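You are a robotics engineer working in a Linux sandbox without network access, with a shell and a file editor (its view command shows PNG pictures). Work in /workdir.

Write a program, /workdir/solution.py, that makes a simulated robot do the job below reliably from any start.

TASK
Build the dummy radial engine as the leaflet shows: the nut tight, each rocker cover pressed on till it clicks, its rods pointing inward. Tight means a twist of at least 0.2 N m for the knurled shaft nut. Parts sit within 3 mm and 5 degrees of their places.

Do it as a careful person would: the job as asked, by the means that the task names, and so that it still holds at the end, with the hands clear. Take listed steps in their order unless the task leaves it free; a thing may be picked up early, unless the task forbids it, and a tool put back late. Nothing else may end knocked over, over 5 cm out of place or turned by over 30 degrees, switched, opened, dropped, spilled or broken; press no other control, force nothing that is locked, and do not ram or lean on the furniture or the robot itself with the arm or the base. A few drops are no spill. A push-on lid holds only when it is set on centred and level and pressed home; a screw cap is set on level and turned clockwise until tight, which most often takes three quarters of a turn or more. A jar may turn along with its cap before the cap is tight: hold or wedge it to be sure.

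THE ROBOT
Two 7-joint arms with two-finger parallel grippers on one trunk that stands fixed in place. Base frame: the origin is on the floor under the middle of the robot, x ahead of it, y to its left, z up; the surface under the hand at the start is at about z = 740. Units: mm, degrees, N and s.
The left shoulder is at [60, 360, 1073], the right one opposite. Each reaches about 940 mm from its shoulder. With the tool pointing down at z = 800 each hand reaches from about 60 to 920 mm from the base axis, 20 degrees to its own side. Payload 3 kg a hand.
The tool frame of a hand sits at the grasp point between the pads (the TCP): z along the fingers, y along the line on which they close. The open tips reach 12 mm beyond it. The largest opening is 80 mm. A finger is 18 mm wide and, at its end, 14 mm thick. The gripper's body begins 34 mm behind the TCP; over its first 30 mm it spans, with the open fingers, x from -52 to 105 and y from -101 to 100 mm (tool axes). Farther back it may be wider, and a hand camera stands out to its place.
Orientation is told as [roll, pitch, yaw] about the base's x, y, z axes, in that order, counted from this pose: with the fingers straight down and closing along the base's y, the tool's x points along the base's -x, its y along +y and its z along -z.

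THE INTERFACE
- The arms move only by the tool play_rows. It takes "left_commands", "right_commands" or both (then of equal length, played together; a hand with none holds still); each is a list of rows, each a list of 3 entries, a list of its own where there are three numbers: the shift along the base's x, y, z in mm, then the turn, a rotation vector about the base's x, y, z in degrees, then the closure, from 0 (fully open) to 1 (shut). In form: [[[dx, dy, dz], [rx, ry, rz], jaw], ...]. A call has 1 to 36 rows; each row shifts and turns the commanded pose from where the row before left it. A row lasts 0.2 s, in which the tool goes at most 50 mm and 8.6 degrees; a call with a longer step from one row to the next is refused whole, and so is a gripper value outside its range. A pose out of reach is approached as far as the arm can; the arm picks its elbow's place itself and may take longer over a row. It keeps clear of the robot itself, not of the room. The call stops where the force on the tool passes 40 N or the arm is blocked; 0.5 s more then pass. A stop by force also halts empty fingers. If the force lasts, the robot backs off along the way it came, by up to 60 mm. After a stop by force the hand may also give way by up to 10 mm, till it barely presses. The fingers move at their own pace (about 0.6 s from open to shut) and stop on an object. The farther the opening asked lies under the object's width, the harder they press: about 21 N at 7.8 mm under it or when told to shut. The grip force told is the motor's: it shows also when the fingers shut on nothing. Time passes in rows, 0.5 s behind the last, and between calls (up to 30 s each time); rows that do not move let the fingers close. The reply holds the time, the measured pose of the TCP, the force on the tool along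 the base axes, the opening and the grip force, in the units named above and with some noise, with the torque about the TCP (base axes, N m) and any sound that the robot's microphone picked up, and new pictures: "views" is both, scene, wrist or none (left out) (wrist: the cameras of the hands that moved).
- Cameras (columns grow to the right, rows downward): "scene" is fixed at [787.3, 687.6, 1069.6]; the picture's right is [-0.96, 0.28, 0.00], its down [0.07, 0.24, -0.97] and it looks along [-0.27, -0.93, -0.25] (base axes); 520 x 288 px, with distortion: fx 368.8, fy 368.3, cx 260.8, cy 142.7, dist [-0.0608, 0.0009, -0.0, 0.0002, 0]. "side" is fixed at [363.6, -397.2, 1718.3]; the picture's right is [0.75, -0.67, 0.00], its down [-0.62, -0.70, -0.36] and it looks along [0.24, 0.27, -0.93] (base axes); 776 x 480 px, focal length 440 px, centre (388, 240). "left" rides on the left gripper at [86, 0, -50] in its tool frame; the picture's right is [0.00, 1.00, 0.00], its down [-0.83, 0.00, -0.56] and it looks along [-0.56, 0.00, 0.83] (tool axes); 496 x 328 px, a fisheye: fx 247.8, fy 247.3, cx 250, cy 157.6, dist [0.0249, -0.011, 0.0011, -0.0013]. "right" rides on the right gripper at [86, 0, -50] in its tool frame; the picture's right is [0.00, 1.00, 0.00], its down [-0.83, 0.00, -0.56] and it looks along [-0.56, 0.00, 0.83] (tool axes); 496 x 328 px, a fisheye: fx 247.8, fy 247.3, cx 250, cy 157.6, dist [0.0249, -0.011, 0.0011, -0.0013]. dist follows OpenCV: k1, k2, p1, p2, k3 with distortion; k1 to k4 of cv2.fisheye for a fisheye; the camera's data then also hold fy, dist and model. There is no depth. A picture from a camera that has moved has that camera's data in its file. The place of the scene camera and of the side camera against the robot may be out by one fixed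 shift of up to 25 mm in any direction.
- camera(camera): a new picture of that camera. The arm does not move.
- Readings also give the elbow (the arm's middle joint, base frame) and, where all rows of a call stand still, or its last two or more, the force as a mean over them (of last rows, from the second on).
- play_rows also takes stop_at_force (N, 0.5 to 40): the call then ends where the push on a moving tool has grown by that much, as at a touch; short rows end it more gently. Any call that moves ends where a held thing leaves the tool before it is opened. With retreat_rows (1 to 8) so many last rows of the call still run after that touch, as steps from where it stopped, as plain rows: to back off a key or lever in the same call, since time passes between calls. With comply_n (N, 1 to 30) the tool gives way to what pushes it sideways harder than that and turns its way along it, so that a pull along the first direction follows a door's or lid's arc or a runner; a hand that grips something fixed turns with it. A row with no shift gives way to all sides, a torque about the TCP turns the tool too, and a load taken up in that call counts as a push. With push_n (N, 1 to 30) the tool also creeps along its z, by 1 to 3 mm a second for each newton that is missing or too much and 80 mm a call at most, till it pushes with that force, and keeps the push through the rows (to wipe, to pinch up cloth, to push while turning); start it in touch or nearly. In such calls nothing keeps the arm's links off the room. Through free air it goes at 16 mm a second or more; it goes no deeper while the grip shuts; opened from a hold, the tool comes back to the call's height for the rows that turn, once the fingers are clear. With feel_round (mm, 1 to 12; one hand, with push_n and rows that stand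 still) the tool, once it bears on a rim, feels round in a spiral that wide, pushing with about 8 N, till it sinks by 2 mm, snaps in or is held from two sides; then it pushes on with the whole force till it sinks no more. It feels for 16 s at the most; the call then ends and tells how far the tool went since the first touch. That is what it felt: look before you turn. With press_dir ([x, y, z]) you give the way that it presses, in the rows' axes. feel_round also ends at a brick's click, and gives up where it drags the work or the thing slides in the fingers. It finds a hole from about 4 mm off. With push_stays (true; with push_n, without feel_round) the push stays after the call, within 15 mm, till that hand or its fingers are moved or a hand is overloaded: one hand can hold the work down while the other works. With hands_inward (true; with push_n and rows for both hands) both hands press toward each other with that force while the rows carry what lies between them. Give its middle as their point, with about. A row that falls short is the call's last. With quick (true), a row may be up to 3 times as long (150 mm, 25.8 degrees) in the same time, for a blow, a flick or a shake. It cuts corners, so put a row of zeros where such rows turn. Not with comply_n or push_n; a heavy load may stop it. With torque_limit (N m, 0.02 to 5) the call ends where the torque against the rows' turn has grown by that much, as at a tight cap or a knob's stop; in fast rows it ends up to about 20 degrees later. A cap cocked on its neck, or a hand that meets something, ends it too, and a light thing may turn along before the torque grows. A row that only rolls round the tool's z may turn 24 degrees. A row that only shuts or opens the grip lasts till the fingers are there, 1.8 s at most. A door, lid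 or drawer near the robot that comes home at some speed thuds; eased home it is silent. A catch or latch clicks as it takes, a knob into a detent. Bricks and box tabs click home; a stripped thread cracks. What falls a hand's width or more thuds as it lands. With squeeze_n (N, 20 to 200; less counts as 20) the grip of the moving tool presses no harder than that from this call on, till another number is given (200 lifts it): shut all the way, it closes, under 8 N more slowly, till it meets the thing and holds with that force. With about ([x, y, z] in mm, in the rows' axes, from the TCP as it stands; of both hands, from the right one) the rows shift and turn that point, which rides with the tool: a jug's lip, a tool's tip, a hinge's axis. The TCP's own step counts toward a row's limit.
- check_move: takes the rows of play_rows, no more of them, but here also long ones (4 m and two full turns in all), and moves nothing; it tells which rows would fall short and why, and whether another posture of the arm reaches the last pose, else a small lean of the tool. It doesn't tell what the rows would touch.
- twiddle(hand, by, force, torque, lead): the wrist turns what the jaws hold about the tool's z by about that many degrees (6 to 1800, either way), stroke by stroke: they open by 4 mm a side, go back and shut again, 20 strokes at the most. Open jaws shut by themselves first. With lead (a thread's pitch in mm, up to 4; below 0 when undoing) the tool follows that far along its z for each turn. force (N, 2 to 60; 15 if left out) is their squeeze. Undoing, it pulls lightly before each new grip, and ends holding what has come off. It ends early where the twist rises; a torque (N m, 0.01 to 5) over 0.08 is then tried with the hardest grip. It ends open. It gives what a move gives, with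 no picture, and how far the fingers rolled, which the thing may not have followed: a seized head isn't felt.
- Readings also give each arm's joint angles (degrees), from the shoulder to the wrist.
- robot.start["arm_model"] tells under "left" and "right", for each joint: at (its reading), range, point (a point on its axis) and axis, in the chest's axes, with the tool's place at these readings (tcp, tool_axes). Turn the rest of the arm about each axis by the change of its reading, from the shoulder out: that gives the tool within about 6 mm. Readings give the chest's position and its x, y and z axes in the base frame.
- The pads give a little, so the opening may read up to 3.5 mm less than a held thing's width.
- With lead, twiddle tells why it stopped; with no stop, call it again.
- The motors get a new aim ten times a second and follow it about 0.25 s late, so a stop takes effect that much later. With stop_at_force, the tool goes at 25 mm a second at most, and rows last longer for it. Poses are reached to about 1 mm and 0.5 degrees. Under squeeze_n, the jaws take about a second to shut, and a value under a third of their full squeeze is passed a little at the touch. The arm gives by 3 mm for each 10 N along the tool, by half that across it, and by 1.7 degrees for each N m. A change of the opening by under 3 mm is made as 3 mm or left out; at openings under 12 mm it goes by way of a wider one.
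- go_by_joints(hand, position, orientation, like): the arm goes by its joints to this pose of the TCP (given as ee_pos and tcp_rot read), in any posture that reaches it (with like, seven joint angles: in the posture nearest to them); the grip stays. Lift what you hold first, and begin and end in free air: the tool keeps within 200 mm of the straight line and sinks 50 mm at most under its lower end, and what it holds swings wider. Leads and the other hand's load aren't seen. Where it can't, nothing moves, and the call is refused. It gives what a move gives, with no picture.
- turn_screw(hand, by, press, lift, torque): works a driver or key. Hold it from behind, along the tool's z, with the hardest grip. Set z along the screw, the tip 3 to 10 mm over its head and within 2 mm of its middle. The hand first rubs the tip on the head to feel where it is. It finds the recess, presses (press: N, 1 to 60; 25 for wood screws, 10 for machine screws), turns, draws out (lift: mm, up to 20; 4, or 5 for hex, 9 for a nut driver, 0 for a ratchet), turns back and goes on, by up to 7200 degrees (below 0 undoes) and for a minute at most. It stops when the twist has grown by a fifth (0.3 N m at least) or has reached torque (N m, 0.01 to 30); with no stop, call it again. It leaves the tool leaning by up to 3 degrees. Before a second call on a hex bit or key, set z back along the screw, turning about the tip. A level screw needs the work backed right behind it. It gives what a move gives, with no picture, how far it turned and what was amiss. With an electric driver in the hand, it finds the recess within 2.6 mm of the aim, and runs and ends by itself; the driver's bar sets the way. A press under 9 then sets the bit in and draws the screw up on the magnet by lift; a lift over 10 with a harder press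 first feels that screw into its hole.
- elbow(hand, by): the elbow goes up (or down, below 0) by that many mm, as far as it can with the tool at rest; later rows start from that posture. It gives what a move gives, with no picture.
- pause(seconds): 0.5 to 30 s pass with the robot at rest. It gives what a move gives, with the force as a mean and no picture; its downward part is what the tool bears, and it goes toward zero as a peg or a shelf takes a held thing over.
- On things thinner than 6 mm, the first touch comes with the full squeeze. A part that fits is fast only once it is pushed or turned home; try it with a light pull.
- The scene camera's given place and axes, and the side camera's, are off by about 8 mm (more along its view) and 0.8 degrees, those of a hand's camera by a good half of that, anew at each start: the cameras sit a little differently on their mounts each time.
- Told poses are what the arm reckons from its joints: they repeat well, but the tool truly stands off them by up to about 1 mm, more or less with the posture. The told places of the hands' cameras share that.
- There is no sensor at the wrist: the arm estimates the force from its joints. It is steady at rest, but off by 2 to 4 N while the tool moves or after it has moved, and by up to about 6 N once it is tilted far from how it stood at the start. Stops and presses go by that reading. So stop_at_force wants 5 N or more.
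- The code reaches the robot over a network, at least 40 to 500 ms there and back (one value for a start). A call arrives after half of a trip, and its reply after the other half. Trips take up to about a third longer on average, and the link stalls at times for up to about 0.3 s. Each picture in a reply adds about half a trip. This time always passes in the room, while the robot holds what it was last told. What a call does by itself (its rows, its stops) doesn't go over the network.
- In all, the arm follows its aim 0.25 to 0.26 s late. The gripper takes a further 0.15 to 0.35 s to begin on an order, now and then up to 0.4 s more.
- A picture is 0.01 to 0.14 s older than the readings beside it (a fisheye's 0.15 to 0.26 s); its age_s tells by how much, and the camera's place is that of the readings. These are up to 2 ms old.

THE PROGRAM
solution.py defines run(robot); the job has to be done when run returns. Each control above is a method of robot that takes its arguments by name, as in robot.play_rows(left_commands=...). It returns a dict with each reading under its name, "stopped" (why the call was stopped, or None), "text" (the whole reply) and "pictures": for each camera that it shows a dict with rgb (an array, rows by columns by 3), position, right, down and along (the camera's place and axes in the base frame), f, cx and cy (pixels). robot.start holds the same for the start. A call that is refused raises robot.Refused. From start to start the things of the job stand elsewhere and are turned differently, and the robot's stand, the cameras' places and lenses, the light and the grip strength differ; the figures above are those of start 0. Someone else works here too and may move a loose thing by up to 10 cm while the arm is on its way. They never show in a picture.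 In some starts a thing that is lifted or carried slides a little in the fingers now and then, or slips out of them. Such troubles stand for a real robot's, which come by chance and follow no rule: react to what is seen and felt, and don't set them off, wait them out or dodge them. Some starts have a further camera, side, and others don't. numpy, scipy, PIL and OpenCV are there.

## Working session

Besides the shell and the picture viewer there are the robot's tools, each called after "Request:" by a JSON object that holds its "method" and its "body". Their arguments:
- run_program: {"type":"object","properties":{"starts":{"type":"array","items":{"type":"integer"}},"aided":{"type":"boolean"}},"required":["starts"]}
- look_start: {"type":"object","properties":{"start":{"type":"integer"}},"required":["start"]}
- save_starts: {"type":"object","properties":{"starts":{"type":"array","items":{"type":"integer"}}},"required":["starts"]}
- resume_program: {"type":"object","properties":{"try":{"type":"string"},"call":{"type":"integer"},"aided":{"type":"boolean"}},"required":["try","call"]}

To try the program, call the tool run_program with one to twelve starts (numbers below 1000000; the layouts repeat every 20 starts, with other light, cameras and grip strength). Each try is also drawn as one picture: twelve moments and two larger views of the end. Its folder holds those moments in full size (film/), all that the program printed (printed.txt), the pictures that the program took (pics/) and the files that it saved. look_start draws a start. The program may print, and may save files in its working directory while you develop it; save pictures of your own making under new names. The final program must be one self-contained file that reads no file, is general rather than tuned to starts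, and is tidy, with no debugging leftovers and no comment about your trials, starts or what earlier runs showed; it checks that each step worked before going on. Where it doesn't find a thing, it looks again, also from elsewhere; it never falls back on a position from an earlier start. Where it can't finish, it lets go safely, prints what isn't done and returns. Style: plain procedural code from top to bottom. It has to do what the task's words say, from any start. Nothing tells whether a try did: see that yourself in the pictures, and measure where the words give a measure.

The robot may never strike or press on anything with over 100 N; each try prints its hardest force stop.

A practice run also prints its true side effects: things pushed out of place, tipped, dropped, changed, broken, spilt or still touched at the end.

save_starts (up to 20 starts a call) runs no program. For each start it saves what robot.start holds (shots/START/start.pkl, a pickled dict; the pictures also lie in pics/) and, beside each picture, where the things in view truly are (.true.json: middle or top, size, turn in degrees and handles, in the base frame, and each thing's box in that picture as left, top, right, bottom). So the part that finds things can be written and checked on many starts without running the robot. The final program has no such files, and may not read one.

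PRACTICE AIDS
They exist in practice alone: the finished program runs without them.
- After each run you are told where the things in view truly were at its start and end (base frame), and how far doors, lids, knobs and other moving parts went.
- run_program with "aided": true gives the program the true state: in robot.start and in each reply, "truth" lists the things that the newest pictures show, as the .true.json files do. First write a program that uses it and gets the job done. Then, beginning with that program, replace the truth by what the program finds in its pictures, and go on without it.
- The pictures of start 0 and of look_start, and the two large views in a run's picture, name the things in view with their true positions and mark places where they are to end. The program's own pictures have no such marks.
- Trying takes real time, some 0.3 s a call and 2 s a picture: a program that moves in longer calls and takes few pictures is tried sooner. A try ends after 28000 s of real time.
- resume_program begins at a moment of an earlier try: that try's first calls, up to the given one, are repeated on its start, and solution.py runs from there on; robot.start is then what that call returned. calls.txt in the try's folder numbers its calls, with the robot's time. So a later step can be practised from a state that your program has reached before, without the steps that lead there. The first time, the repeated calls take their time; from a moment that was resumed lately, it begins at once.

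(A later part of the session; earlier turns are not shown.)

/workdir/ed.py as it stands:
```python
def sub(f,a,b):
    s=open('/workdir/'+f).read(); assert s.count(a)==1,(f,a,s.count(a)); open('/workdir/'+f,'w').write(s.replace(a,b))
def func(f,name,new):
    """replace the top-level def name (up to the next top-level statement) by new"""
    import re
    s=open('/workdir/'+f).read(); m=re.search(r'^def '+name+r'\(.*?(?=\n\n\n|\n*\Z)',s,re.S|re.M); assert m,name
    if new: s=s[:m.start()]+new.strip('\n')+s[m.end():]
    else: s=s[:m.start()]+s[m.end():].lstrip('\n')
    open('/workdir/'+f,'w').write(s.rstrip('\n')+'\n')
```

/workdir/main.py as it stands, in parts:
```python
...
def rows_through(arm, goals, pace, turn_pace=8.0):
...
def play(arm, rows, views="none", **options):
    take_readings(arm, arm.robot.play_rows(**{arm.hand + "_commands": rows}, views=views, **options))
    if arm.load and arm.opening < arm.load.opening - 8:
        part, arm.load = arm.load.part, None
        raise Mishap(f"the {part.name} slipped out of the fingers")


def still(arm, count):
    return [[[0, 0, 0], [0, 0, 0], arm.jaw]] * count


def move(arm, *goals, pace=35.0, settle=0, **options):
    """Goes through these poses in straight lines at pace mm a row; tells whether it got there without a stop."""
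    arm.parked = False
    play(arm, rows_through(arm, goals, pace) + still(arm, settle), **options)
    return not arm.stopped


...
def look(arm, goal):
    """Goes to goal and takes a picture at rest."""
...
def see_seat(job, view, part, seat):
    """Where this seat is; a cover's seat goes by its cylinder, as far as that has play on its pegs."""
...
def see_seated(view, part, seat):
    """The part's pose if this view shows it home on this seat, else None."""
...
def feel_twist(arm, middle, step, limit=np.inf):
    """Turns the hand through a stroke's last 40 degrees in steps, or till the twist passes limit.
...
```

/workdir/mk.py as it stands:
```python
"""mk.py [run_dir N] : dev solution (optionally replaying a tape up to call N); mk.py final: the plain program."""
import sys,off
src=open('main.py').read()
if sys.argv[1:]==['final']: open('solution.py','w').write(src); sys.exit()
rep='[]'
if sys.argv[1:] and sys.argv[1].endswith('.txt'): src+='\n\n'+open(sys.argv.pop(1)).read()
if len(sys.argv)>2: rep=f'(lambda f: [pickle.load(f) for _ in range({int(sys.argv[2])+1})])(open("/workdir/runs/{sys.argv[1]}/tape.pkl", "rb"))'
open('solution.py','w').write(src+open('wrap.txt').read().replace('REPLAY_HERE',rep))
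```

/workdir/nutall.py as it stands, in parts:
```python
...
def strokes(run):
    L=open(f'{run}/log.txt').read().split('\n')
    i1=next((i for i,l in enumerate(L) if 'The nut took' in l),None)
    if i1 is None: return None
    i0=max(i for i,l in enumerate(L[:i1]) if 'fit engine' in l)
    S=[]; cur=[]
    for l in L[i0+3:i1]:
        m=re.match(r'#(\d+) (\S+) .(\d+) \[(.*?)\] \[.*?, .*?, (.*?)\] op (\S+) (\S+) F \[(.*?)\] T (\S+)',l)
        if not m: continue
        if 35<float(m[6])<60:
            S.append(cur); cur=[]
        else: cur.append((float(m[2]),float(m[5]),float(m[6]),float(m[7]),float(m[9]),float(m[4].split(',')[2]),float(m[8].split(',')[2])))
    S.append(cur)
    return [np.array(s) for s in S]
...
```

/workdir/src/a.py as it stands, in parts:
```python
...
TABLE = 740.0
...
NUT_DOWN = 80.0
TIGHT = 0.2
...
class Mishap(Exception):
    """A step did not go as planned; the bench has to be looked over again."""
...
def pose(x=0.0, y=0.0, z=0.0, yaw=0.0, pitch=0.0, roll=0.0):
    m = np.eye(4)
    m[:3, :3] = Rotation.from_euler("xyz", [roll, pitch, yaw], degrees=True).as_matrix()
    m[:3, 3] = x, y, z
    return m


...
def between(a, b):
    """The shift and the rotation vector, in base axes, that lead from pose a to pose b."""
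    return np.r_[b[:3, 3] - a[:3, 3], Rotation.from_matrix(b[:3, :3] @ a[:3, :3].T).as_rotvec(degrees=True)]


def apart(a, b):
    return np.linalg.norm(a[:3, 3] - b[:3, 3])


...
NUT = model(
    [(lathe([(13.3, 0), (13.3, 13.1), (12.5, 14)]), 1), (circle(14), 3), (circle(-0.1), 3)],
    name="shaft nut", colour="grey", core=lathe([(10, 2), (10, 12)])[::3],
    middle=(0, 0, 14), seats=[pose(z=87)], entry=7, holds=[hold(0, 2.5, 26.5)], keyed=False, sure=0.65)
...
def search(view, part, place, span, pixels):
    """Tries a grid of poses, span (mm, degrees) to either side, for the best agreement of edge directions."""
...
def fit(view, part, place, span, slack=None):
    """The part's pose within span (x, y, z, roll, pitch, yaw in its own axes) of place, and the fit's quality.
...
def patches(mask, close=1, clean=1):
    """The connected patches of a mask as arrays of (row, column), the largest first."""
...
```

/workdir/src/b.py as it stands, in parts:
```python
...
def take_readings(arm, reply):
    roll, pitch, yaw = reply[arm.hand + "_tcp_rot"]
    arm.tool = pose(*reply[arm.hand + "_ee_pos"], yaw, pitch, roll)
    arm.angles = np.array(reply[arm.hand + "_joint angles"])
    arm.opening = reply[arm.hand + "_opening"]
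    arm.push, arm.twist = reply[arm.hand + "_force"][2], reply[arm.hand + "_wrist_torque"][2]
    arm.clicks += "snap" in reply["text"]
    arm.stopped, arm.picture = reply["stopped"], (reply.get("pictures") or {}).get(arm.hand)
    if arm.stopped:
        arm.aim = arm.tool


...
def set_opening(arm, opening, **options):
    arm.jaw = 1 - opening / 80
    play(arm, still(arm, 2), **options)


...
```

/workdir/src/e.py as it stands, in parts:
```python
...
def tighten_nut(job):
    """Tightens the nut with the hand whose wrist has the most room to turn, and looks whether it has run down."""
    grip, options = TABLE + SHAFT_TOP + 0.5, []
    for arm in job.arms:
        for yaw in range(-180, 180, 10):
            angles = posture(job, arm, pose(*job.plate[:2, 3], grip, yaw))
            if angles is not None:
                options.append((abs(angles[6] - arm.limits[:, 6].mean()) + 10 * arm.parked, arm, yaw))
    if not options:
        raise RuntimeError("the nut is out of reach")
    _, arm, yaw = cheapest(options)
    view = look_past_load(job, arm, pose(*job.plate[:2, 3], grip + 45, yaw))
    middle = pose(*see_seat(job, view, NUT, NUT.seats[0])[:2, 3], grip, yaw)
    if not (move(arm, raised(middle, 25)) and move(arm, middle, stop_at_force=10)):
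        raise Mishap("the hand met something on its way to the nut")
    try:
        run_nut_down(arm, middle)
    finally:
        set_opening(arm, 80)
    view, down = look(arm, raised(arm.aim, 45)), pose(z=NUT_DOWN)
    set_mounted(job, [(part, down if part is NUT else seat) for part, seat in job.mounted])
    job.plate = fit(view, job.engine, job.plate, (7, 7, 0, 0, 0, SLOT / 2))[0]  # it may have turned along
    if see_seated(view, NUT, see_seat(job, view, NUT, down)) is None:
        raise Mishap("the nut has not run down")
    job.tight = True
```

```bash
cd /workdir && export OMP_NUM_THREADS=1 OPENBLAS_NUM_THREADS=1; cat > nutx.txt <<'EOF'
def run_nut_down(arm, middle):
    import sys
    job = sys._getframe(1).f_locals["job"]
    slow, LIGHT = middle @ pose(yaw=-70), 1 - 22 / 80
    play(arm, rows_through(arm, [slow], 35, 23))
    feel_twist(arm, middle, 4)
    for _ in range(9):
        back = [middle, middle @ pose(yaw=110)]
        arm.jaw = 0.45
        play(arm, still(arm, 1) + rows_through(arm, back, 35, 23))
        arm.jaw = LIGHT
        play(arm, still(arm, 2) + rows_through(arm, [back[0], slow], 35, 23))
        feel_twist(arm, middle, 8)

    def to(yaw, pace, **kw):
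        now = between(middle, arm.aim)[5]
        rows = rows_through(arm, [middle @ pose(yaw=(now + yaw) / 2), middle @ pose(yaw=yaw)], 35, pace)
        for k in range(0, len(rows), 36):
            play(arm, rows[k:k + 36], **kw)

    def regrip(yaw, jaw):
        arm.jaw = 0.45
        play(arm, still(arm, 2))
        to(yaw, 23)
        arm.jaw = jaw
        play(arm, still(arm, 3))

    def measure(tag, jaw=LIGHT):
        regrip(20, jaw)
        to(10, 2)
        rows = []
        for yaw in np.arange(10, -20, -1.5) - 1.5:
            move(arm, middle @ pose(yaw=yaw))
            rows.append((between(middle, arm.tool)[5], arm.opening, arm.twist))
        th, o, t = np.array(rows).T
        phase = np.angle(((o - o.mean()) * np.exp(2j * np.pi * th / 30)).sum()) * 30 / 2 / np.pi
        arm.jaw = 0.0
        play(arm, still(arm, 3))
        view = look(arm, middle)
        plate, q = fit(view, job.engine, job.plate, (4, 4, 0, 0, 0, 20))
        plate, q = fit(view, job.engine, plate, (1, 1, 0, 0, 0, 1))
        turn = between(job.plate, plate)[5]
        print(f"{tag}: phase {phase:.1f} plate {turn:.2f} (q {q:.2f}) rel {phase - turn:.1f} twist {t.mean():.2f} ptp {np.ptp(np.convolve(t, np.ones(3) / 3, 'valid')):.2f} op {np.ptp(o):.1f}")

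    regrip(110, LIGHT); to(-110, 2.5)
    measure("slow light")
    measure("again")
    regrip(110, LIGHT); to(-110, 23)
    measure("fast light")
    regrip(110, LIGHT); to(-110, 23)
    measure("fast light")
    try:
        regrip(110, LIGHT); to(-110, 56, quick=True)
        measure("quick light")
    except arm.robot.Refused as x:
        print("refused", x)
        arm.aim = arm.tool
    measure("slow full", 1.0)
    measure("after slow full")
    regrip(110, 1.0); to(-110, 23)
    measure("fast full")
    raise SystemExit
EOF
grep -n "op 4[0-9]\." runs/028_start142/log.txt | tail -32 | head -16 | cut -c1-120; grep -n "nut took" runs/028_start142/log.txt; sed -i 's/    raise SystemExit/    raise ValueError/' nutx.txt
```

```text
579:#395 825.7 r2 [623.8, 4.3, 797.4] [0.1, -0.1, -84.1] op 44.2 0.0 F [1.1, 2.0, 1.7] T 0.06  
580:#396 827.5 r5 [623.9, 4.2, 841.9] [0.1, -0.1, -84.1] op 44.2 0.1 F [-1.2, 1.8, 1.5] T -0.17 PIC 
586:#397 829.8 r4 [623.4, 4.1, 915.2] [0.2, 0.0, -84.1] op 44.2 0.0 F [0.3, 1.6, -1.2] T -0.12  
587:#398 837.0 rJ [613.0, -301.9, 914.7] [0.1, 0.0, 163.6] op 44.2 0.0 F [0.7, 1.9, 0.2] T -0.08   [3, 14, 3, 126, -1, 4
588:#399 839.1 r6 [613.0, -302.0, 828.2] [0.1, 0.0, 163.6] op 44.2 0.1 F [-0.4, -0.8, 1.5] T 0.03 PIC 
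590:#400 840.4 r1 [613.0, -301.4, 799.2] [0.1, 0.0, 164.1] op 44.2 0.1 F [-0.1, 1.4, 0.5] T -0.08  
591:#401 843.6 r12 [612.8, -301.3, 753.8] [0.1, 0.0, 164.1] op 44.2 0.1 F [0.2, 1.4, 1.9] T 0.03  
605:#409 862.7 r2 [678.3, -156.7, 797.4] [0.2, 0.1, 121.8] op 44.2 0.1 F [-0.3, -0.2, 1.3] T -0.15  
606:#410 864.5 r5 [678.1, -156.6, 842.6] [0.2, 0.1, 121.8] op 44.2 0.0 F [0.1, 0.7, -0.5] T -0.15 PIC 
612:#411 866.8 r4 [678.0, -156.5, 915.6] [0.2, 0.0, 121.8] op 44.2 0.0 F [1.2, 1.6, 0.6] T -0.19  
613:#412 869.3 rJ [671.8, -402.5, 914.7] [-0.1, 0.1, 161.0] op 44.2 0.1 F [0.9, 0.4, 0.7] T -0.09   [-6, 22, 2, 113, -1,
614:#413 871.3 r6 [671.3, -408.8, 828.5] [-0.1, 0.1, 161.0] op 44.2 0.1 F [-0.2, 0.5, 0.2] T -0.11 PIC 
616:#414 872.7 r1 [671.1, -409.1, 798.6] [-0.1, 0.1, 161.4] op 44.2 0.1 F [0.3, 1.2, -0.4] T -0.06  
617:#415 875.9 r12 [671.4, -408.7, 753.5] [-0.1, 0.1, 161.5] op 44.2 0.1 F [-0.5, 1.4, 1.7] T -0.02  
631:#423 899.5 r2 [558.8, -35.7, 797.6] [0.3, -0.3, -32.5] op 44.2 0.0 F [0.5, 2.2, 0.8] T 0.0  
632:#424 901.3 r5 [558.7, -35.9, 842.3] [0.3, -0.3, -32.5] op 44.2 0.0 F [-0.5, 0.9, 0.2] T -0.12 PIC 
498:SAY The nut took a twist of 0.33 N m.
```

```bash
cd /workdir && export OMP_NUM_THREADS=1 OPENBLAS_NUM_THREADS=1; sed -n 360,498p runs/028_start142/log.txt | grep -E "op 4[34]|fit" | cut -c1-120
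```

```text
   fit shaft nut q 0.78 [ 0.46  0.05 -0.07 -0.06 -0.18 -0.  ] at [632.6  -82.78 826.93] 105.5
   fit shaft nut q 0.79 [ 0.73 -0.01 -8.15 -0.37 -0.98 -0.  ] at [632.58 -82.51 826.85] 105.5
   fit engine q 0.73 [-0.17  0.14 -0.37 -0.1   0.11  0.07] at [632.78 -83.19 739.63] 45.5
#239 540.6 r11 [632.3, -82.7, 834.9] [0.2, 0.3, -179.5] op 44.0 0.1 F [-0.1, 1.4, 0.4] T -0.16  
#246 552.9 r11 [632.8, -83.0, 834.8] [0.0, -0.1, -179.5] op 44.2 0.0 F [1.1, 0.9, 1.3] T -0.06  
#253 565.4 r11 [633.2, -83.4, 834.6] [0.0, -0.2, -179.6] op 43.8 0.1 F [1.1, 1.4, 0.1] T -0.11  
#260 577.9 r11 [633.1, -82.9, 834.4] [0.1, 0.0, -179.6] op 44.4 0.1 F [0.1, 1.7, -0.1] T -0.15  
#267 590.1 r11 [632.7, -82.8, 834.6] [0.0, -0.1, -179.3] op 44.4 0.0 F [0.7, 1.4, -0.2] T -0.18  
#274 602.4 r11 [633.0, -82.3, 834.8] [0.1, 0.1, -179.6] op 43.8 0.1 F [0.9, 0.8, -0.5] T -0.08  
#281 614.4 r11 [632.8, -82.6, 834.2] [0.2, -0.1, -179.7] op 44.3 0.1 F [0.0, -0.1, 0.4] T -0.03  
#288 626.9 r11 [633.0, -83.0, 834.1] [-0.1, 0.0, -179.4] op 44.4 0.0 F [-0.3, 1.1, 0.5] T -0.12  
#295 639.1 r11 [633.1, -82.8, 834.4] [-0.1, 0.0, -179.5] op 43.8 0.1 F [0.6, 0.3, -0.1] T -0.06  
#302 651.9 r11 [633.5, -82.4, 835.1] [0.2, 0.0, -179.8] op 44.4 0.1 F [-0.1, 2.2, 0.0] T -0.13  
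#309 663.8 r3 [632.9, -82.7, 833.8] [-0.2, 0.0, 0.2] op 44.2 0.0 F [0.0, 0.6, 0.8] T 0.01  
#331 688.3 r3 [632.5, -83.1, 834.9] [0.1, 0.1, 0.1] op 43.6 0.1 F [0.5, 1.7, -0.8] T -0.15  
```

```bash
cd /workdir && export OMP_NUM_THREADS=1 OPENBLAS_NUM_THREADS=1; python3 mk.py nutx.txt 028_start142 301; sed -n 301,303p runs/028_start142/calls.txt
```

```text
301 648.5 s play_rows
302 651.9 s play_rows
303 655.4 s play_rows
```

Request:
{"method": "resume_program", "body": {"try": "028_start142", "call": 301}}

```text
start 142: the program ran to its end; ended at 986 s after 205 calls; force stops 0; side effects: none; picture: runs/029_start142/film.png
truly, at the start (base frame, mm): engine backplate middle [632.0, -83.0, 787.0], turned -96.0 degrees; finned cylinder middle [461.0, -52.0, 755.0], turned -2.0 degrees; finned cylinder middle [552.0, 67.0, 755.0], turned 16.0 degrees; finned cylinder middle [456.0, 104.0, 755.0], turned 17.0 degrees; finned cylinder middle [694.0, 105.0, 755.0], turned 34.0 degrees; finned cylinder middle [482.0, 187.0, 755.0], turned 3.0 degrees; finned cylinder middle [594.0, 215.0, 755.0], turned 2.0 degrees; finned cylinder middle [473.0, 296.0, 755.0], turned -17.0 degrees; crankcase front middle [753.0, 251.0, 754.0], turned -139.0 degrees; ignition ring middle [738.0, -319.0, 744.0], turned -77.0 degrees; gear housing middle [630.0, 285.0, 752.0], turned 74.0 degrees; rocker cover middle [461.0, -210.0, 746.0], turned -35.0 degrees; rocker cover middle [606.0, -229.0, 746.0], turned 4.0 degrees; rocker cover middle [505.0, -286.0, 746.0], turned -3.0 degrees; rocker cover middle [595.0, -296.0, 746.0], turned -16.0 degrees; rocker cover middle [472.0, -344.0, 746.0], turned -5.0 degrees
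truly, at the end (base frame, mm): engine backplate middle [632.0, -83.0, 787.0], turned -102.0 degrees; finned cylinder middle [681.0, -43.0, 775.0], turned 39.0 degrees; finned cylinder middle [632.0, -20.0, 775.0], turned 91.0 degrees; finned cylinder middle [694.0, -96.0, 775.0], turned -12.0 degrees; finned cylinder middle [605.0, -139.0, 775.0], turned -116.0 degrees; finned cylinder middle [659.0, -139.0, 775.0], turned -64.0 degrees; finned cylinder middle [583.0, -44.0, 775.0], turned 142.0 degrees; finned cylinder middle [571.0, -97.0, 775.0], turned -167.0 degrees; crankcase front middle [632.0, -82.0, 782.0], turned -101.0 degrees; ignition ring middle [633.0, -82.0, 786.0], turned -39.0 degrees; gear housing middle [632.0, -82.0, 808.0], turned -71.0 degrees; rocker cover middle [461.0, -210.0, 746.0], turned -35.0 degrees; rocker cover middle [606.0, -229.0, 746.0], turned 4.0 degrees; rocker cover middle [505.0, -286.0, 746.0], turned -3.0 degrees; rocker cover middle [595.0, -296.0, 746.0], turned -16.0 degrees; rocker cover middle [472.0, -344.0, 746.0], turned -5.0 degrees
#333 slow light: phase -1.6 plate -0.14 (q 0.66) rel -1.4 twist 0.02 ptp 0.24 op 0.6
#359 again: phase -3.4 plate -0.28 (q 0.65) rel -3.2 twist 0.03 ptp 0.21 op 0.6
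#389 fast light: phase -8.0 plate -2.22 (q 0.66) rel -5.8 twist 0.04 ptp 0.12 op 0.6
#419 fast light: phase -11.1 plate -4.07 (q 0.63) rel -7.0 twist 0.04 ptp 0.24 op 0.6
#422 refused row 1 steps farther than a row can; nothing moved
#448 slow full: phase -13.1 plate -4.27 (q 0.63) rel -8.8 twist 0.12 ptp 0.35 op 0.8
#474 after slow full: phase -14.4 plate -4.41 (q 0.61) rel -10.0 twist 0.05 ptp 0.23 op 0.6
#504 fast full: phase 12.1 plate -6.75 (q 0.62) rel 18.8 twist 0.01 ptp 0.18 op 0.6
#505 Traceback (most recent call last):
  File "solution.py", line 1776, in run
    _run(Proxy())
    ~~~~^^^^^^^^^
  File "solution.py", line 1619, in run
    work(job)
    ~~~~^^^^^
  File "solution.py", line 1590, in work
    build(job)
    ~~~~~^^^^^
  File "solution.py", line 1576, in build
    tighten_nut(job)
    ~~~~~~~~~~~^^^^^
  File "solution.py", line 1522, in tighten_nut
    run_nut_down(arm, middle)
    ~~~~~~~~~~~~^^^^^^^^^^^^^
  File "solution.py", line 1689, in run_nut_down
    raise ValueError
ValueError
```

```bash
cd /workdir && export OMP_NUM_THREADS=1 OPENBLAS_NUM_THREADS=1; python3 - <<'EOF'
from ed import *
func('src/e.py','feel_twist','''def stroke(arm, middle, start, jaw, step, limit=np.inf):
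    """Takes a new grip at the yaw start and turns clockwise, at the end in steps and only till the twist passes limit.

    Returns the twist after each step, and whether the fingers skidded over the knurl, which pries them apart.
    """
    way = [middle @ pose(yaw=yaw) for yaw in np.linspace(-70, start, 3)]
    arm.jaw = 0.45
    play(arm, still(arm, 1) + rows_through(arm, way[1:], 35, 23))
    arm.jaw = jaw
    play(arm, still(arm, 2) + rows_through(arm, way[1::-1], 35, 23))
    twists, openings = [], [arm.opening]
    for yaw in range(-70 - step, -111, -step):
        move(arm, middle @ pose(yaw=yaw))
        twists.append(arm.twist)
        openings.append(arm.opening)
        if len(twists) > 2 and np.mean(twists[-3:]) > limit:
            break
    if min(openings) < 23.5:
        raise Mishap("the nut is not between the fingers")
    return twists, (openings - np.minimum.accumulate(openings)).max() > 0.25
''')
func('src/e.py','run_nut_down','''def run_nut_down(arm, middle):
    """Turns the nut home and returns the twist that it took.

    Long, quick strokes with a grip too light to turn the engine go on till the fingers have skidded in three of them;
    short, slow ones with the hardest grip follow till two of them measure it tight.
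    """
    set_opening(arm, 0)
    light = 1.0 if arm.grip < 30 else 1 - 22 / 80
    slack, skids, peaks = stroke(arm, middle, -70, 0.45, 4)[0], [], []
    while sum(skids) < 3:
        if len(skids) == 20:
            raise Mishap("the nut does not come tight")
        twists, skidded = stroke(arm, middle, 110, light, 8)
        skids.append(skidded)
        slack += [] if skidded else twists
    while sum(peak > TIGHT for peak in peaks) < 2 and len(peaks) < 6:
        twists = stroke(arm, middle, -70, 1.0, 2, np.mean(slack) + 2 * TIGHT)[0]
        peaks.append(np.convolve(twists, np.ones(3) / 3, "valid").max() - np.mean(slack))
    return max(peaks)
''')
sub('src/e.py','''        run_nut_down(arm, middle)
''','''        twist = run_nut_down(arm, middle)
''')
sub('src/e.py','''    if see_seated(view, NUT, see_seat(job, view, NUT, down)) is None:
        raise Mishap("the nut has not run down")
    job.tight = True
''','''    seen = see_seated(view, NUT, see_seat(job, view, NUT, down))
    if seen is None or seen[2, 3] > TABLE + NUT_DOWN + 1:
        raise Mishap("the nut has not run down")
    print(f"The nut took a twist of {twist:.2f} N m.")
    job.tight = twist >= TIGHT
''')
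sub('src/b.py','''    arm.opening = reply[arm.hand + "_opening"]
''','''    arm.opening, arm.grip = reply[arm.hand + "_opening"], reply[arm.hand + "_grasp_force"]
''')
EOF
python3 mk.py; grep -h "SEATED shaft" runs/02[5-8]*/log.txt | cut -c1-70 | awk '{print $0}' | head -60
```

```text
   SEATED shaft nut [ 0.35 -0.02  0.17 -0.07 -0.38  0.  ]
   SEATED shaft nut [ 0.25  0.31 -0.07 -0.18  0.23 -0.  ]
   SEATED shaft nut [ 0.22  0.5   0.05 -0.04 -0.36  0.  ]
   SEATED shaft nut [ 0.08 -0.39  0.12  0.18  0.31 -0.  ]
   SEATED shaft nut [ 0.11  0.32 -0.07 -0.03 -0.25  0.  ]
   SEATED shaft nut [ 0.13  0.01 -0.05 -0.22  0.24  0.  ]
   SEATED shaft nut [ 0.53  0.45  0.15  0.   -0.27  0.  ]
   SEATED shaft nut [-0.09  0.35  0.07 -0.28 -0.23 -0.  ]
   SEATED shaft nut [ 0.52  0.02 -0.21 -0.07 -0.25  0.  ]
   SEATED shaft nut [0.2  0.19 0.14 0.26 0.21 0.  ]
   SEATED shaft nut [-0.11  0.03  0.11  0.04 -0.28  0.  ]
   SEATED shaft nut [-0.35 -0.25  0.18  0.02 -0.32  0.  ]
   SEATED shaft nut [ 0.72 -0.09  0.18 -0.1  -0.1   0.  ]
   SEATED shaft nut [-0.11  0.11  0.16 -0.27  0.07  0.  ]
   SEATED shaft nut [ 0.44 -0.24  0.11  0.06 -0.36  0.  ]
   SEATED shaft nut [-0.52  0.56  0.11 -0.37 -0.13 -0.  ]
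   SEATED shaft nut [ 0.48  0.11  0.19 -0.1  -0.28  0.  ]
   SEATED shaft nut [-0.1   0.36 -0.07 -0.33  0.07 -0.  ]
   SEATED shaft nut [ 0.17 -0.18  0.01  0.1  -0.07  0.  ]
   SEATED shaft nut [-0.16 -0.32  0.14 -0.07 -0.3  -0.  ]
   SEATED shaft nut [-0.16 -0.14  0.18 -0.06 -0.15 -0.  ]
   SEATED shaft nut [-0.05 -0.31  0.17  0.05 -0.29 -0.  ]
   SEATED shaft nut [ 0.36 -0.28 -0.03 -0.01 -0.13  0.  ]
   SEATED shaft nut [-0.31 -0.02  0.02 -0.24  0.03 -0.  ]
   SEATED shaft nut [-0.23 -0.04  0.01  0.03 -0.17  0.  ]
   SEATED shaft nut [-0.3  -0.04 -0.04  0.32 -0.16 -0.  ]
   SEATED shaft nut [ 0.33 -0.11  0.09  0.04 -0.34  0.  ]
   SEATED shaft nut [-0.17 -0.24  0.1  -0.12 -0.29 -0.  ]
   SEATED shaft nut [-0.21 -0.26  0.21 -0.08 -0.28 -0.  ]
   SEATED shaft nut [ 0.2  -0.43  0.02  0.23 -0.17 -0.  ]
   SEATED shaft nut [ 0.86 -0.42 -0.12  0.02 -0.23 -0.  ]
   SEATED shaft nut [ 0.11  0.3  -0.22 -0.33 -0.04 -0.  ]
   SEATED shaft nut [ 0.19  0.15  0.18 -0.13 -0.15 -0.  ]
   SEATED shaft nut [ 0.25  0.39 -0.01  0.25  0.14  0.  ]
   SEATED shaft nut [ 0.18 -0.06 -0.13  0.02 -0.15  0.  ]
   SEATED shaft nut [-0.14  0.16 -0.   -0.02 -0.32 -0.  ]
   SEATED shaft nut [ 0.3   0.49  0.04 -0.02 -0.31  0.  ]
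   SEATED shaft nut [-0.39  0.08  0.43 -0.21 -0.06  0.  ]
   SEATED shaft nut [ 0.76  0.13  0.12 -0.02 -0.29 -0.  ]
   SEATED shaft nut [-0.12  0.37  0.39 -0.25 -0.11 -0.  ]
   SEATED shaft nut [ 0.59 -0.22  0.18 -0.09 -0.14 -0.  ]
   SEATED shaft nut [-0.01 -0.01  0.26 -0.07 -0.28 -0.  ]
   SEATED shaft nut [ 0.68 -0.26  0.5  -0.03 -0.35 -0.  ]
   SEATED shaft nut [ 1.54  0.23  1.47  0.09 -0.5   0.  ]
   SEATED shaft nut [ 0.46  0.05 -0.07 -0.06 -0.18 -0.  ]
   SEATED shaft nut [-0.17 -0.03  0.01 -0.28  0.01  0.  ]
   SEATED shaft nut [-0.04  0.38 -0.03 -0.   -0.29  0.  ]
   SEATED shaft nut [-0.14  0.48  0.27 -0.27  0.1  -0.  ]
   SEATED shaft nut [ 0.37 -0.16  0.18  0.01 -0.26  0.  ]
   SEATED shaft nut [ 0.26 -0.29  0.19  0.36 -0.03  0.  ]
```

```bash
cd /workdir && python3 - <<'EOF'
s=open('nutall.py').read()
s=s.replace("    i0=max(i for i,l","    i1=1+max(i for i,l in enumerate(L[:i1]) if re.search(r' op 2\\d\\.',l))\n    i0=max(i for i,l")
open('nutall.py','w').write(s)
EOF
```

```text
(no output)
```

Request:
{"method": "run_program", "body": {"starts": [141,140,145,146,147,148,149,150]}}

```text
start 141: the program ran to its end; ended at 1008 s after 497 calls; force stops 0; side effects: none; picture: runs/030_start141/film.png
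truly, at the start (base frame, mm): engine backplate middle [578.0, -80.0, 787.0], turned -90.0 degrees; finned cylinder middle [417.0, 67.0, 755.0], turned -8.0 degrees; finned cylinder middle [615.0, 72.0, 755.0], turned 11.0 degrees; finned cylinder middle [457.0, 128.0, 755.0], turned 1.0 degrees; finned cylinder middle [658.0, 154.0, 755.0], turned 14.0 degrees; finned cylinder middle [431.0, 190.0, 755.0], turned -14.0 degrees; finned cylinder middle [553.0, 160.0, 755.0], turned -1.0 degrees; finned cylinder middle [538.0, 294.0, 755.0], turned -20.0 degrees; crankcase front middle [776.0, 273.0, 754.0], turned -2.0 degrees; ignition ring middle [737.0, -416.0, 744.0], turned 110.0 degrees; gear housing middle [414.0, 385.0, 752.0], turned -161.0 degrees; rocker cover middle [407.0, -217.0, 746.0], turned 16.0 degrees; rocker cover middle [644.0, -219.0, 746.0], turned 14.0 degrees; rocker cover middle [435.0, -287.0, 746.0], turned -30.0 degrees; rocker cover middle [542.0, -276.0, 746.0], turned -2.0 degrees; rocker cover middle [397.0, -350.0, 746.0], turned -5.0 degrees
truly, at the end (base frame, mm): engine backplate middle [577.0, -80.0, 787.0], turned -96.0 degrees; finned cylinder middle [569.0, -17.0, 775.0], turned 97.0 degrees; finned cylinder middle [621.0, -34.0, 775.0], turned 46.0 degrees; finned cylinder middle [523.0, -47.0, 775.0], turned 149.0 degrees; finned cylinder middle [557.0, -140.0, 775.0], turned -108.0 degrees; finned cylinder middle [611.0, -133.0, 775.0], turned -57.0 degrees; finned cylinder middle [640.0, -86.0, 775.0], turned -6.0 degrees; finned cylinder middle [518.0, -101.0, 775.0], turned -160.0 degrees; crankcase front middle [577.0, -80.0, 782.0], turned -52.0 degrees; ignition ring middle [578.0, -81.0, 786.0], turned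 105.0 degrees; gear housing middle [577.0, -80.0, 808.0], turned -169.0 degrees; rocker cover middle [646.0, -87.0, 790.0], turned -6.0 degrees; rocker cover middle [513.0, -103.0, 790.0], turned -160.0 degrees; rocker cover middle [568.0, -12.0, 790.0], turned 97.0 degrees; rocker cover middle [519.0, -44.0, 790.0], turned 149.0 degrees; rocker cover middle [625.0, -31.0, 790.0], turned 46.0 degrees
#396 The nut took a twist of 0.33 N m.
#497 The engine is built.

start 140: the program ran to its end; ended at 913 s after 453 calls; force stops 0; side effects: none; picture: runs/030_start140/film.png
truly, at the start (base frame, mm): engine backplate middle [628.0, -132.0, 787.0], turned -88.0 degrees; finned cylinder middle [462.0, -94.0, 755.0], turned 29.0 degrees; finned cylinder middle [545.0, 14.0, 755.0], turned 9.0 degrees; finned cylinder middle [405.0, -21.0, 755.0], turned 4.0 degrees; finned cylinder middle [680.0, 66.0, 755.0], turned 38.0 degrees; finned cylinder middle [439.0, 104.0, 755.0], turned -25.0 degrees; finned cylinder middle [556.0, 73.0, 755.0], turned -1.0 degrees; finned cylinder middle [438.0, 189.0, 755.0], turned 33.0 degrees; crankcase front middle [820.0, 111.0, 754.0], turned -86.0 degrees; ignition ring middle [708.0, -403.0, 744.0], turned -173.0 degrees; gear housing middle [709.0, 182.0, 752.0], turned -98.0 degrees; rocker cover middle [401.0, -198.0, 746.0], turned -16.0 degrees; rocker cover middle [683.0, -298.0, 746.0], turned -9.0 degrees; rocker cover middle [516.0, -281.0, 746.0], turned 20.0 degrees; rocker cover middle [603.0, -329.0, 746.0], turned 3.0 degrees; rocker cover middle [416.0, -290.0, 746.0], turned 0.0 degrees
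truly, at the end (base frame, mm): engine backplate middle [626.0, -133.0, 787.0], turned -96.0 degrees; finned cylinder middle [689.0, -139.0, 775.0], turned -6.0 degrees; finned cylinder middle [573.0, -100.0, 775.0], turned 148.0 degrees; finned cylinder middle [671.0, -88.0, 775.0], turned 46.0 degrees; finned cylinder middle [606.0, -192.0, 775.0], turned -109.0 degrees; finned cylinder middle [660.0, -186.0, 775.0], turned -57.0 degrees; finned cylinder middle [568.0, -155.0, 775.0], turned -160.0 degrees; finned cylinder middle [618.0, -70.0, 775.0], turned 97.0 degrees; crankcase front middle [627.0, -133.0, 782.0], turned -142.0 degrees; ignition ring middle [627.0, -132.0, 786.0], turned 131.0 degrees; gear housing middle [627.0, -132.0, 808.0], turned -157.0 degrees; rocker cover middle [695.0, -139.0, 790.0], turned -8.0 degrees; rocker cover middle [604.0, -197.0, 790.0], turned -108.0 degrees; rocker cover middle [618.0, -65.0, 790.0], turned 97.0 degrees; rocker cover middle [663.0, -191.0, 790.0], turned -57.0 degrees; rocker cover middle [675.0, -84.0, 790.0], turned 46.0 degrees
#343 The nut took a twist of 0.50 N m.
#453 The engine is built.

start 145: the program ran to its end; ended at 1019 s after 467 calls; force stops 0; side effects: none; picture: runs/030_start145/film.png
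truly, at the start (base frame, mm): engine backplate middle [563.0, -87.0, 787.0], turned -90.0 degrees; finned cylinder middle [395.0, 6.0, 755.0], turned 19.0 degrees; finned cylinder middle [409.0, -58.0, 755.0], turned -5.0 degrees; finned cylinder middle [396.0, 109.0, 755.0], turned 3.0 degrees; finned cylinder middle [573.0, 95.0, 755.0], turned 2.0 degrees; finned cylinder middle [369.0, 165.0, 755.0], turned -3.0 degrees; finned cylinder middle [462.0, 170.0, 755.0], turned -11.0 degrees; finned cylinder middle [395.0, 242.0, 755.0], turned 22.0 degrees; crankcase front middle [725.0, 125.0, 754.0], turned 156.0 degrees; ignition ring middle [357.0, -135.0, 744.0], turned -85.0 degrees; gear housing middle [581.0, 240.0, 752.0], turned 120.0 degrees; rocker cover middle [355.0, -221.0, 746.0], turned -29.0 degrees; rocker cover middle [585.0, -265.0, 746.0], turned -12.0 degrees; rocker cover middle [380.0, -289.0, 746.0], turned 22.0 degrees; rocker cover middle [508.0, -276.0, 746.0], turned -24.0 degrees; rocker cover middle [399.0, -350.0, 746.0], turned 0.0 degrees
truly, at the end (base frame, mm): engine backplate middle [562.0, -88.0, 787.0], turned -92.0 degrees; finned cylinder middle [507.0, -59.0, 775.0], turned 151.0 degrees; finned cylinder middle [599.0, -138.0, 775.0], turned -54.0 degrees; finned cylinder middle [505.0, -114.0, 775.0], turned -156.0 degrees; finned cylinder middle [603.0, -41.0, 775.0], turned 51.0 degrees; finned cylinder middle [546.0, -149.0, 775.0], turned -105.0 degrees; finned cylinder middle [625.0, -91.0, 775.0], turned -3.0 degrees; finned cylinder middle [551.0, -26.0, 775.0], turned 100.0 degrees; crankcase front middle [562.0, -88.0, 782.0], turned 78.0 degrees; ignition ring middle [563.0, -88.0, 786.0], turned -84.0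 degrees; gear housing middle [562.0, -88.0, 808.0], turned 57.0 degrees; rocker cover middle [607.0, -36.0, 790.0], turned 49.0 degrees; rocker cover middle [544.0, -154.0, 790.0], turned -104.0 degrees; rocker cover middle [631.0, -91.0, 790.0], turned -4.0 degrees; rocker cover middle [602.0, -143.0, 790.0], turned -53.0 degrees; rocker cover middle [549.0, -21.0, 790.0], turned 99.0 degrees
#360 The nut took a twist of 0.43 N m.
#467 The engine is built.

start 146: the program ran to its end; ended at 1044 s after 523 calls; force stops 0; side effects: none; picture: runs/030_start146/film.png
truly, at the start (base frame, mm): engine backplate middle [493.0, -72.0, 787.0], turned -93.0 degrees; finned cylinder middle [368.0, 75.0, 755.0], turned -2.0 degrees; finned cylinder middle [517.0, 75.0, 755.0], turned -4.0 degrees; finned cylinder middle [383.0, 128.0, 755.0], turned 3.0 degrees; finned cylinder middle [488.0, 131.0, 755.0], turned 11.0 degrees; finned cylinder middle [396.0, 191.0, 755.0], turned 19.0 degrees; finned cylinder middle [484.0, 202.0, 755.0], turned 17.0 degrees; finned cylinder middle [405.0, 269.0, 755.0], turned 10.0 degrees; crankcase front middle [617.0, 119.0, 754.0], turned -86.0 degrees; ignition ring middle [612.0, -339.0, 744.0], turned -23.0 degrees; gear housing middle [577.0, 248.0, 752.0], turned -9.0 degrees; rocker cover middle [343.0, -230.0, 746.0], turned -7.0 degrees; rocker cover middle [525.0, -219.0, 746.0], turned -27.0 degrees; rocker cover middle [420.0, -287.0, 746.0], turned 15.0 degrees; rocker cover middle [503.0, -284.0, 746.0], turned -7.0 degrees; rocker cover middle [415.0, -350.0, 746.0], turned -3.0 degrees
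truly, at the end (base frame, mm): engine backplate middle [491.0, -74.0, 787.0], turned -99.0 degrees; finned cylinder middle [553.0, -84.0, 775.0], turned -9.0 degrees; finned cylinder middle [431.0, -92.0, 775.0], turned -163.0 degrees; finned cylinder middle [487.0, -11.0, 775.0], turned 95.0 degrees; finned cylinder middle [439.0, -38.0, 775.0], turned 146.0 degrees; finned cylinder middle [523.0, -129.0, 775.0], turned -61.0 degrees; finned cylinder middle [468.0, -132.0, 775.0], turned -111.0 degrees; finned cylinder middle [537.0, -31.0, 775.0], turned 43.0 degrees; crankcase front middle [491.0, -74.0, 782.0], turned -96.0 degrees; ignition ring middle [490.0, -73.0, 786.0], turned -32.0 degrees; gear housing middle [491.0, -74.0, 808.0], turned -80.0 degrees; rocker cover middle [541.0, -27.0, 790.0], turned 43.0 degrees; rocker cover middle [426.0, -94.0, 790.0], turned -163.0 degrees; rocker cover middle [486.0, -5.0, 790.0], turned 94.0 degrees; rocker cover middle [525.0, -134.0, 790.0], turned -60.0 degrees; rocker cover middle [559.0, -84.0, 790.0], turned -10.0 degrees
#66 Looking again: the hand met something on its way to a cylinder
#421 The nut took a twist of 0.39 N m.
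#523 The engine is built.

start 147: the program ran to its end; ended at 1089 s after 514 calls; force stops 0; side effects: none; picture: runs/030_start147/film.png
truly, at the start (base frame, mm): engine backplate middle [509.0, -134.0, 787.0], turned -91.0 degrees; finned cylinder middle [375.0, 8.0, 755.0], turned 19.0 degrees; finned cylinder middle [494.0, 12.0, 755.0], turned -13.0 degrees; finned cylinder middle [388.0, 74.0, 755.0], turned 0.0 degrees; finned cylinder middle [511.0, 77.0, 755.0], turned 22.0 degrees; finned cylinder middle [500.0, 219.0, 755.0], turned 21.0 degrees; finned cylinder middle [414.0, 134.0, 755.0], turned -20.0 degrees; finned cylinder middle [366.0, 207.0, 755.0], turned 16.0 degrees; crankcase front middle [611.0, 208.0, 754.0], turned -108.0 degrees; ignition ring middle [351.0, -195.0, 744.0], turned 147.0 degrees; gear housing middle [612.0, 59.0, 752.0], turned -161.0 degrees; rocker cover middle [368.0, -284.0, 746.0], turned -27.0 degrees; rocker cover middle [485.0, -285.0, 746.0], turned 10.0 degrees; rocker cover middle [395.0, -342.0, 746.0], turned 3.0 degrees; rocker cover middle [568.0, -320.0, 746.0], turned -3.0 degrees; rocker cover middle [404.0, -402.0, 746.0], turned 5.0 degrees
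truly, at the end (base frame, mm): engine backplate middle [507.0, -134.0, 787.0], turned -100.0 degrees; finned cylinder middle [555.0, -92.0, 775.0], turned 41.0 degrees; finned cylinder middle [447.0, -151.0, 775.0], turned -164.0 degrees; finned cylinder middle [504.0, -71.0, 775.0], turned 93.0 degrees; finned cylinder middle [484.0, -192.0, 775.0], turned -113.0 degrees; finned cylinder middle [456.0, -97.0, 775.0], turned 145.0 degrees; finned cylinder middle [538.0, -189.0, 775.0], turned -61.0 degrees; finned cylinder middle [570.0, -144.0, 775.0], turned -9.0 degrees; crankcase front middle [507.0, -133.0, 782.0], turned -170.0 degrees; ignition ring middle [507.0, -134.0, 786.0], turned 87.0 degrees; gear housing middle [507.0, -133.0, 808.0], turned 136.0 degrees; rocker cover middle [504.0, -66.0, 791.0], turned 93.0 degrees; rocker cover middle [442.0, -152.0, 790.0], turned -164.0 degrees; rocker cover middle [575.0, -145.0, 790.0], turned -9.0 degrees; rocker cover middle [541.0, -194.0, 790.0], turned -61.0 degrees; rocker cover middle [559.0, -88.0, 790.0], turned 42.0 degrees
#81 Looking again: the cylinder slipped out of the fingers
#407 The nut took a twist of 0.44 N m.
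#514 The engine is built.

start 148: the program ran to its end; ended at 1046 s after 535 calls; force stops 0; side effects: none; picture: runs/030_start148/film.png
truly, at the start (base frame, mm): engine backplate middle [651.0, -91.0, 787.0], turned -89.0 degrees; finned cylinder middle [471.0, 43.0, 755.0], turned -23.0 degrees; finned cylinder middle [603.0, 57.0, 755.0], turned 8.0 degrees; finned cylinder middle [474.0, 131.0, 755.0], turned 8.0 degrees; finned cylinder middle [574.0, 115.0, 755.0], turned 2.0 degrees; finned cylinder middle [495.0, 192.0, 755.0], turned 2.0 degrees; finned cylinder middle [678.0, 191.0, 755.0], turned 9.0 degrees; finned cylinder middle [507.0, 257.0, 755.0], turned 31.0 degrees; crankcase front middle [635.0, 276.0, 754.0], turned 79.0 degrees; ignition ring middle [485.0, -53.0, 744.0], turned 6.0 degrees; gear housing middle [800.0, 198.0, 752.0], turned 73.0 degrees; rocker cover middle [500.0, -143.0, 746.0], turned -16.0 degrees; rocker cover middle [700.0, -233.0, 746.0], turned 7.0 degrees; rocker cover middle [477.0, -267.0, 746.0], turned -9.0 degrees; rocker cover middle [707.0, -311.0, 746.0], turned -40.0 degrees; rocker cover middle [574.0, -239.0, 746.0], turned -4.0 degrees
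truly, at the end (base frame, mm): engine backplate middle [651.0, -91.0, 787.0], turned -91.0 degrees; finned cylinder middle [692.0, -42.0, 775.0], turned 50.0 degrees; finned cylinder middle [594.0, -117.0, 775.0], turned -157.0 degrees; finned cylinder middle [638.0, -29.0, 775.0], turned 101.0 degrees; finned cylinder middle [595.0, -62.0, 775.0], turned 152.0 degrees; finned cylinder middle [637.0, -151.0, 775.0], turned -104.0 degrees; finned cylinder middle [715.0, -92.0, 775.0], turned -1.0 degrees; finned cylinder middle [689.0, -141.0, 775.0], turned -53.0 degrees; crankcase front middle [651.0, -90.0, 782.0], turned -70.0 degrees; ignition ring middle [652.0, -89.0, 786.0], turned -98.0 degrees; gear housing middle [651.0, -90.0, 808.0], turned -93.0 degrees; rocker cover middle [635.0, -157.0, 790.0], turned -104.0 degrees; rocker cover middle [589.0, -118.0, 790.0], turned -155.0 degrees; rocker cover middle [720.0, -92.0, 790.0], turned -1.0 degrees; rocker cover middle [637.0, -23.0, 790.0], turned 102.0 degrees; rocker cover middle [591.0, -59.0, 790.0], turned 153.0 degrees
#82 Looking again: the fingers did not close well on a cylinder
#429 The nut took a twist of 0.25 N m.
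#535 The engine is built.

start 149: the program ran to its end; ended at 1359 s after 602 calls; force stops 0; side effects: none; picture: runs/030_start149/film.png
truly, at the start (base frame, mm): engine backplate middle [529.0, -125.0, 787.0], turned -89.0 degrees; finned cylinder middle [360.0, -4.0, 755.0], turned -12.0 degrees; finned cylinder middle [483.0, 14.0, 755.0], turned -4.0 degrees; finned cylinder middle [380.0, 70.0, 755.0], turned -3.0 degrees; finned cylinder middle [517.0, 88.0, 755.0], turned -6.0 degrees; finned cylinder middle [361.0, 142.0, 755.0], turned -12.0 degrees; finned cylinder middle [500.0, 168.0, 755.0], turned 10.0 degrees; finned cylinder middle [362.0, 225.0, 755.0], turned 5.0 degrees; crankcase front middle [628.0, 55.0, 754.0], turned -65.0 degrees; ignition ring middle [633.0, -453.0, 744.0], turned 147.0 degrees; gear housing middle [579.0, 236.0, 752.0], turned 139.0 degrees; rocker cover middle [366.0, -183.0, 746.0], turned -25.0 degrees; rocker cover middle [449.0, -263.0, 746.0], turned 8.0 degrees; rocker cover middle [378.0, -328.0, 746.0], turned -3.0 degrees; rocker cover middle [534.0, -286.0, 746.0], turned -32.0 degrees; rocker cover middle [498.0, -459.0, 746.0], turned -16.0 degrees
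truly, at the end (base frame, mm): engine backplate middle [529.0, -125.0, 787.0], turned -92.0 degrees; finned cylinder middle [592.0, -128.0, 775.0], turned -2.0 degrees; finned cylinder middle [471.0, -151.0, 775.0], turned -156.0 degrees; finned cylinder middle [512.0, -186.0, 775.0], turned -105.0 degrees; finned cylinder middle [570.0, -78.0, 775.0], turned 48.0 degrees; finned cylinder middle [473.0, -96.0, 775.0], turned 152.0 degrees; finned cylinder middle [566.0, -176.0, 775.0], turned -53.0 degrees; finned cylinder middle [517.0, -63.0, 775.0], turned 101.0 degrees; crankcase front middle [529.0, -125.0, 782.0], turned -71.0 degrees; ignition ring middle [529.0, -125.0, 786.0], turned 145.0 degrees; gear housing middle [529.0, -125.0, 808.0], turned -12.0 degrees; rocker cover middle [570.0, -180.0, 790.0], turned -54.0 degrees; rocker cover middle [511.0, -192.0, 790.0], turned -105.0 degrees; rocker cover middle [574.0, -74.0, 790.0], turned 49.0 degrees; rocker cover middle [468.0, -93.0, 790.0], turned 152.0 degrees; rocker cover middle [516.0, -58.0, 790.0], turned 100.0 degrees
#147 Looking again: the cylinder slipped out of the fingers
#257 Looking again: the gear housing slipped out of the fingers
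#488 The nut took a twist of 0.31 N m.
#602 The engine is built.

start 150: the program ran to its end; ended at 1103 s after 522 calls; force stops 0; side effects: none; picture: runs/030_start150/film.png
truly, at the start (base frame, mm): engine backplate middle [660.0, -82.0, 787.0], turned -89.0 degrees; finned cylinder middle [474.0, 64.0, 755.0], turned -13.0 degrees; finned cylinder middle [480.0, -13.0, 755.0], turned -30.0 degrees; finned cylinder middle [471.0, 142.0, 755.0], turned 2.0 degrees; finned cylinder middle [573.0, 80.0, 755.0], turned 16.0 degrees; finned cylinder middle [595.0, 269.0, 755.0], turned 1.0 degrees; finned cylinder middle [559.0, 165.0, 755.0], turned -8.0 degrees; finned cylinder middle [498.0, 286.0, 755.0], turned -11.0 degrees; crankcase front middle [717.0, 100.0, 754.0], turned 25.0 degrees; ignition ring middle [689.0, -263.0, 744.0], turned -160.0 degrees; gear housing middle [741.0, 200.0, 752.0], turned -177.0 degrees; rocker cover middle [478.0, -178.0, 746.0], turned -28.0 degrees; rocker cover middle [572.0, -221.0, 746.0], turned 11.0 degrees; rocker cover middle [498.0, -278.0, 746.0], turned -5.0 degrees; rocker cover middle [584.0, -294.0, 746.0], turned -13.0 degrees; rocker cover middle [500.0, -328.0, 746.0], turned -2.0 degrees
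truly, at the end (base frame, mm): engine backplate middle [660.0, -82.0, 787.0], turned -94.0 degrees; finned cylinder middle [704.0, -35.0, 775.0], turned 47.0 degrees; finned cylinder middle [723.0, -86.0, 775.0], turned -5.0 degrees; finned cylinder middle [696.0, -134.0, 775.0], turned -56.0 degrees; finned cylinder middle [651.0, -19.0, 775.0], turned 99.0 degrees; finned cylinder middle [602.0, -105.0, 775.0], turned -159.0 degrees; finned cylinder middle [642.0, -141.0, 775.0], turned -107.0 degrees; finned cylinder middle [606.0, -50.0, 775.0], turned 151.0 degrees; crankcase front middle [660.0, -81.0, 782.0], turned -31.0 degrees; ignition ring middle [660.0, -81.0, 786.0], turned 80.0 degrees; gear housing middle [661.0, -81.0, 808.0], turned 125.0 degrees; rocker cover middle [651.0, -14.0, 790.0], turned 99.0 degrees; rocker cover middle [596.0, -107.0, 790.0], turned -159.0 degrees; rocker cover middle [641.0, -147.0, 790.0], turned -107.0 degrees; rocker cover middle [708.0, -31.0, 790.0], turned 47.0 degrees; rocker cover middle [601.0, -47.0, 790.0], turned 150.0 degrees
#71 Looking again: the cylinder slipped out of the fingers
#409 The nut took a twist of 0.27 N m.
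#522 The engine is built.
```

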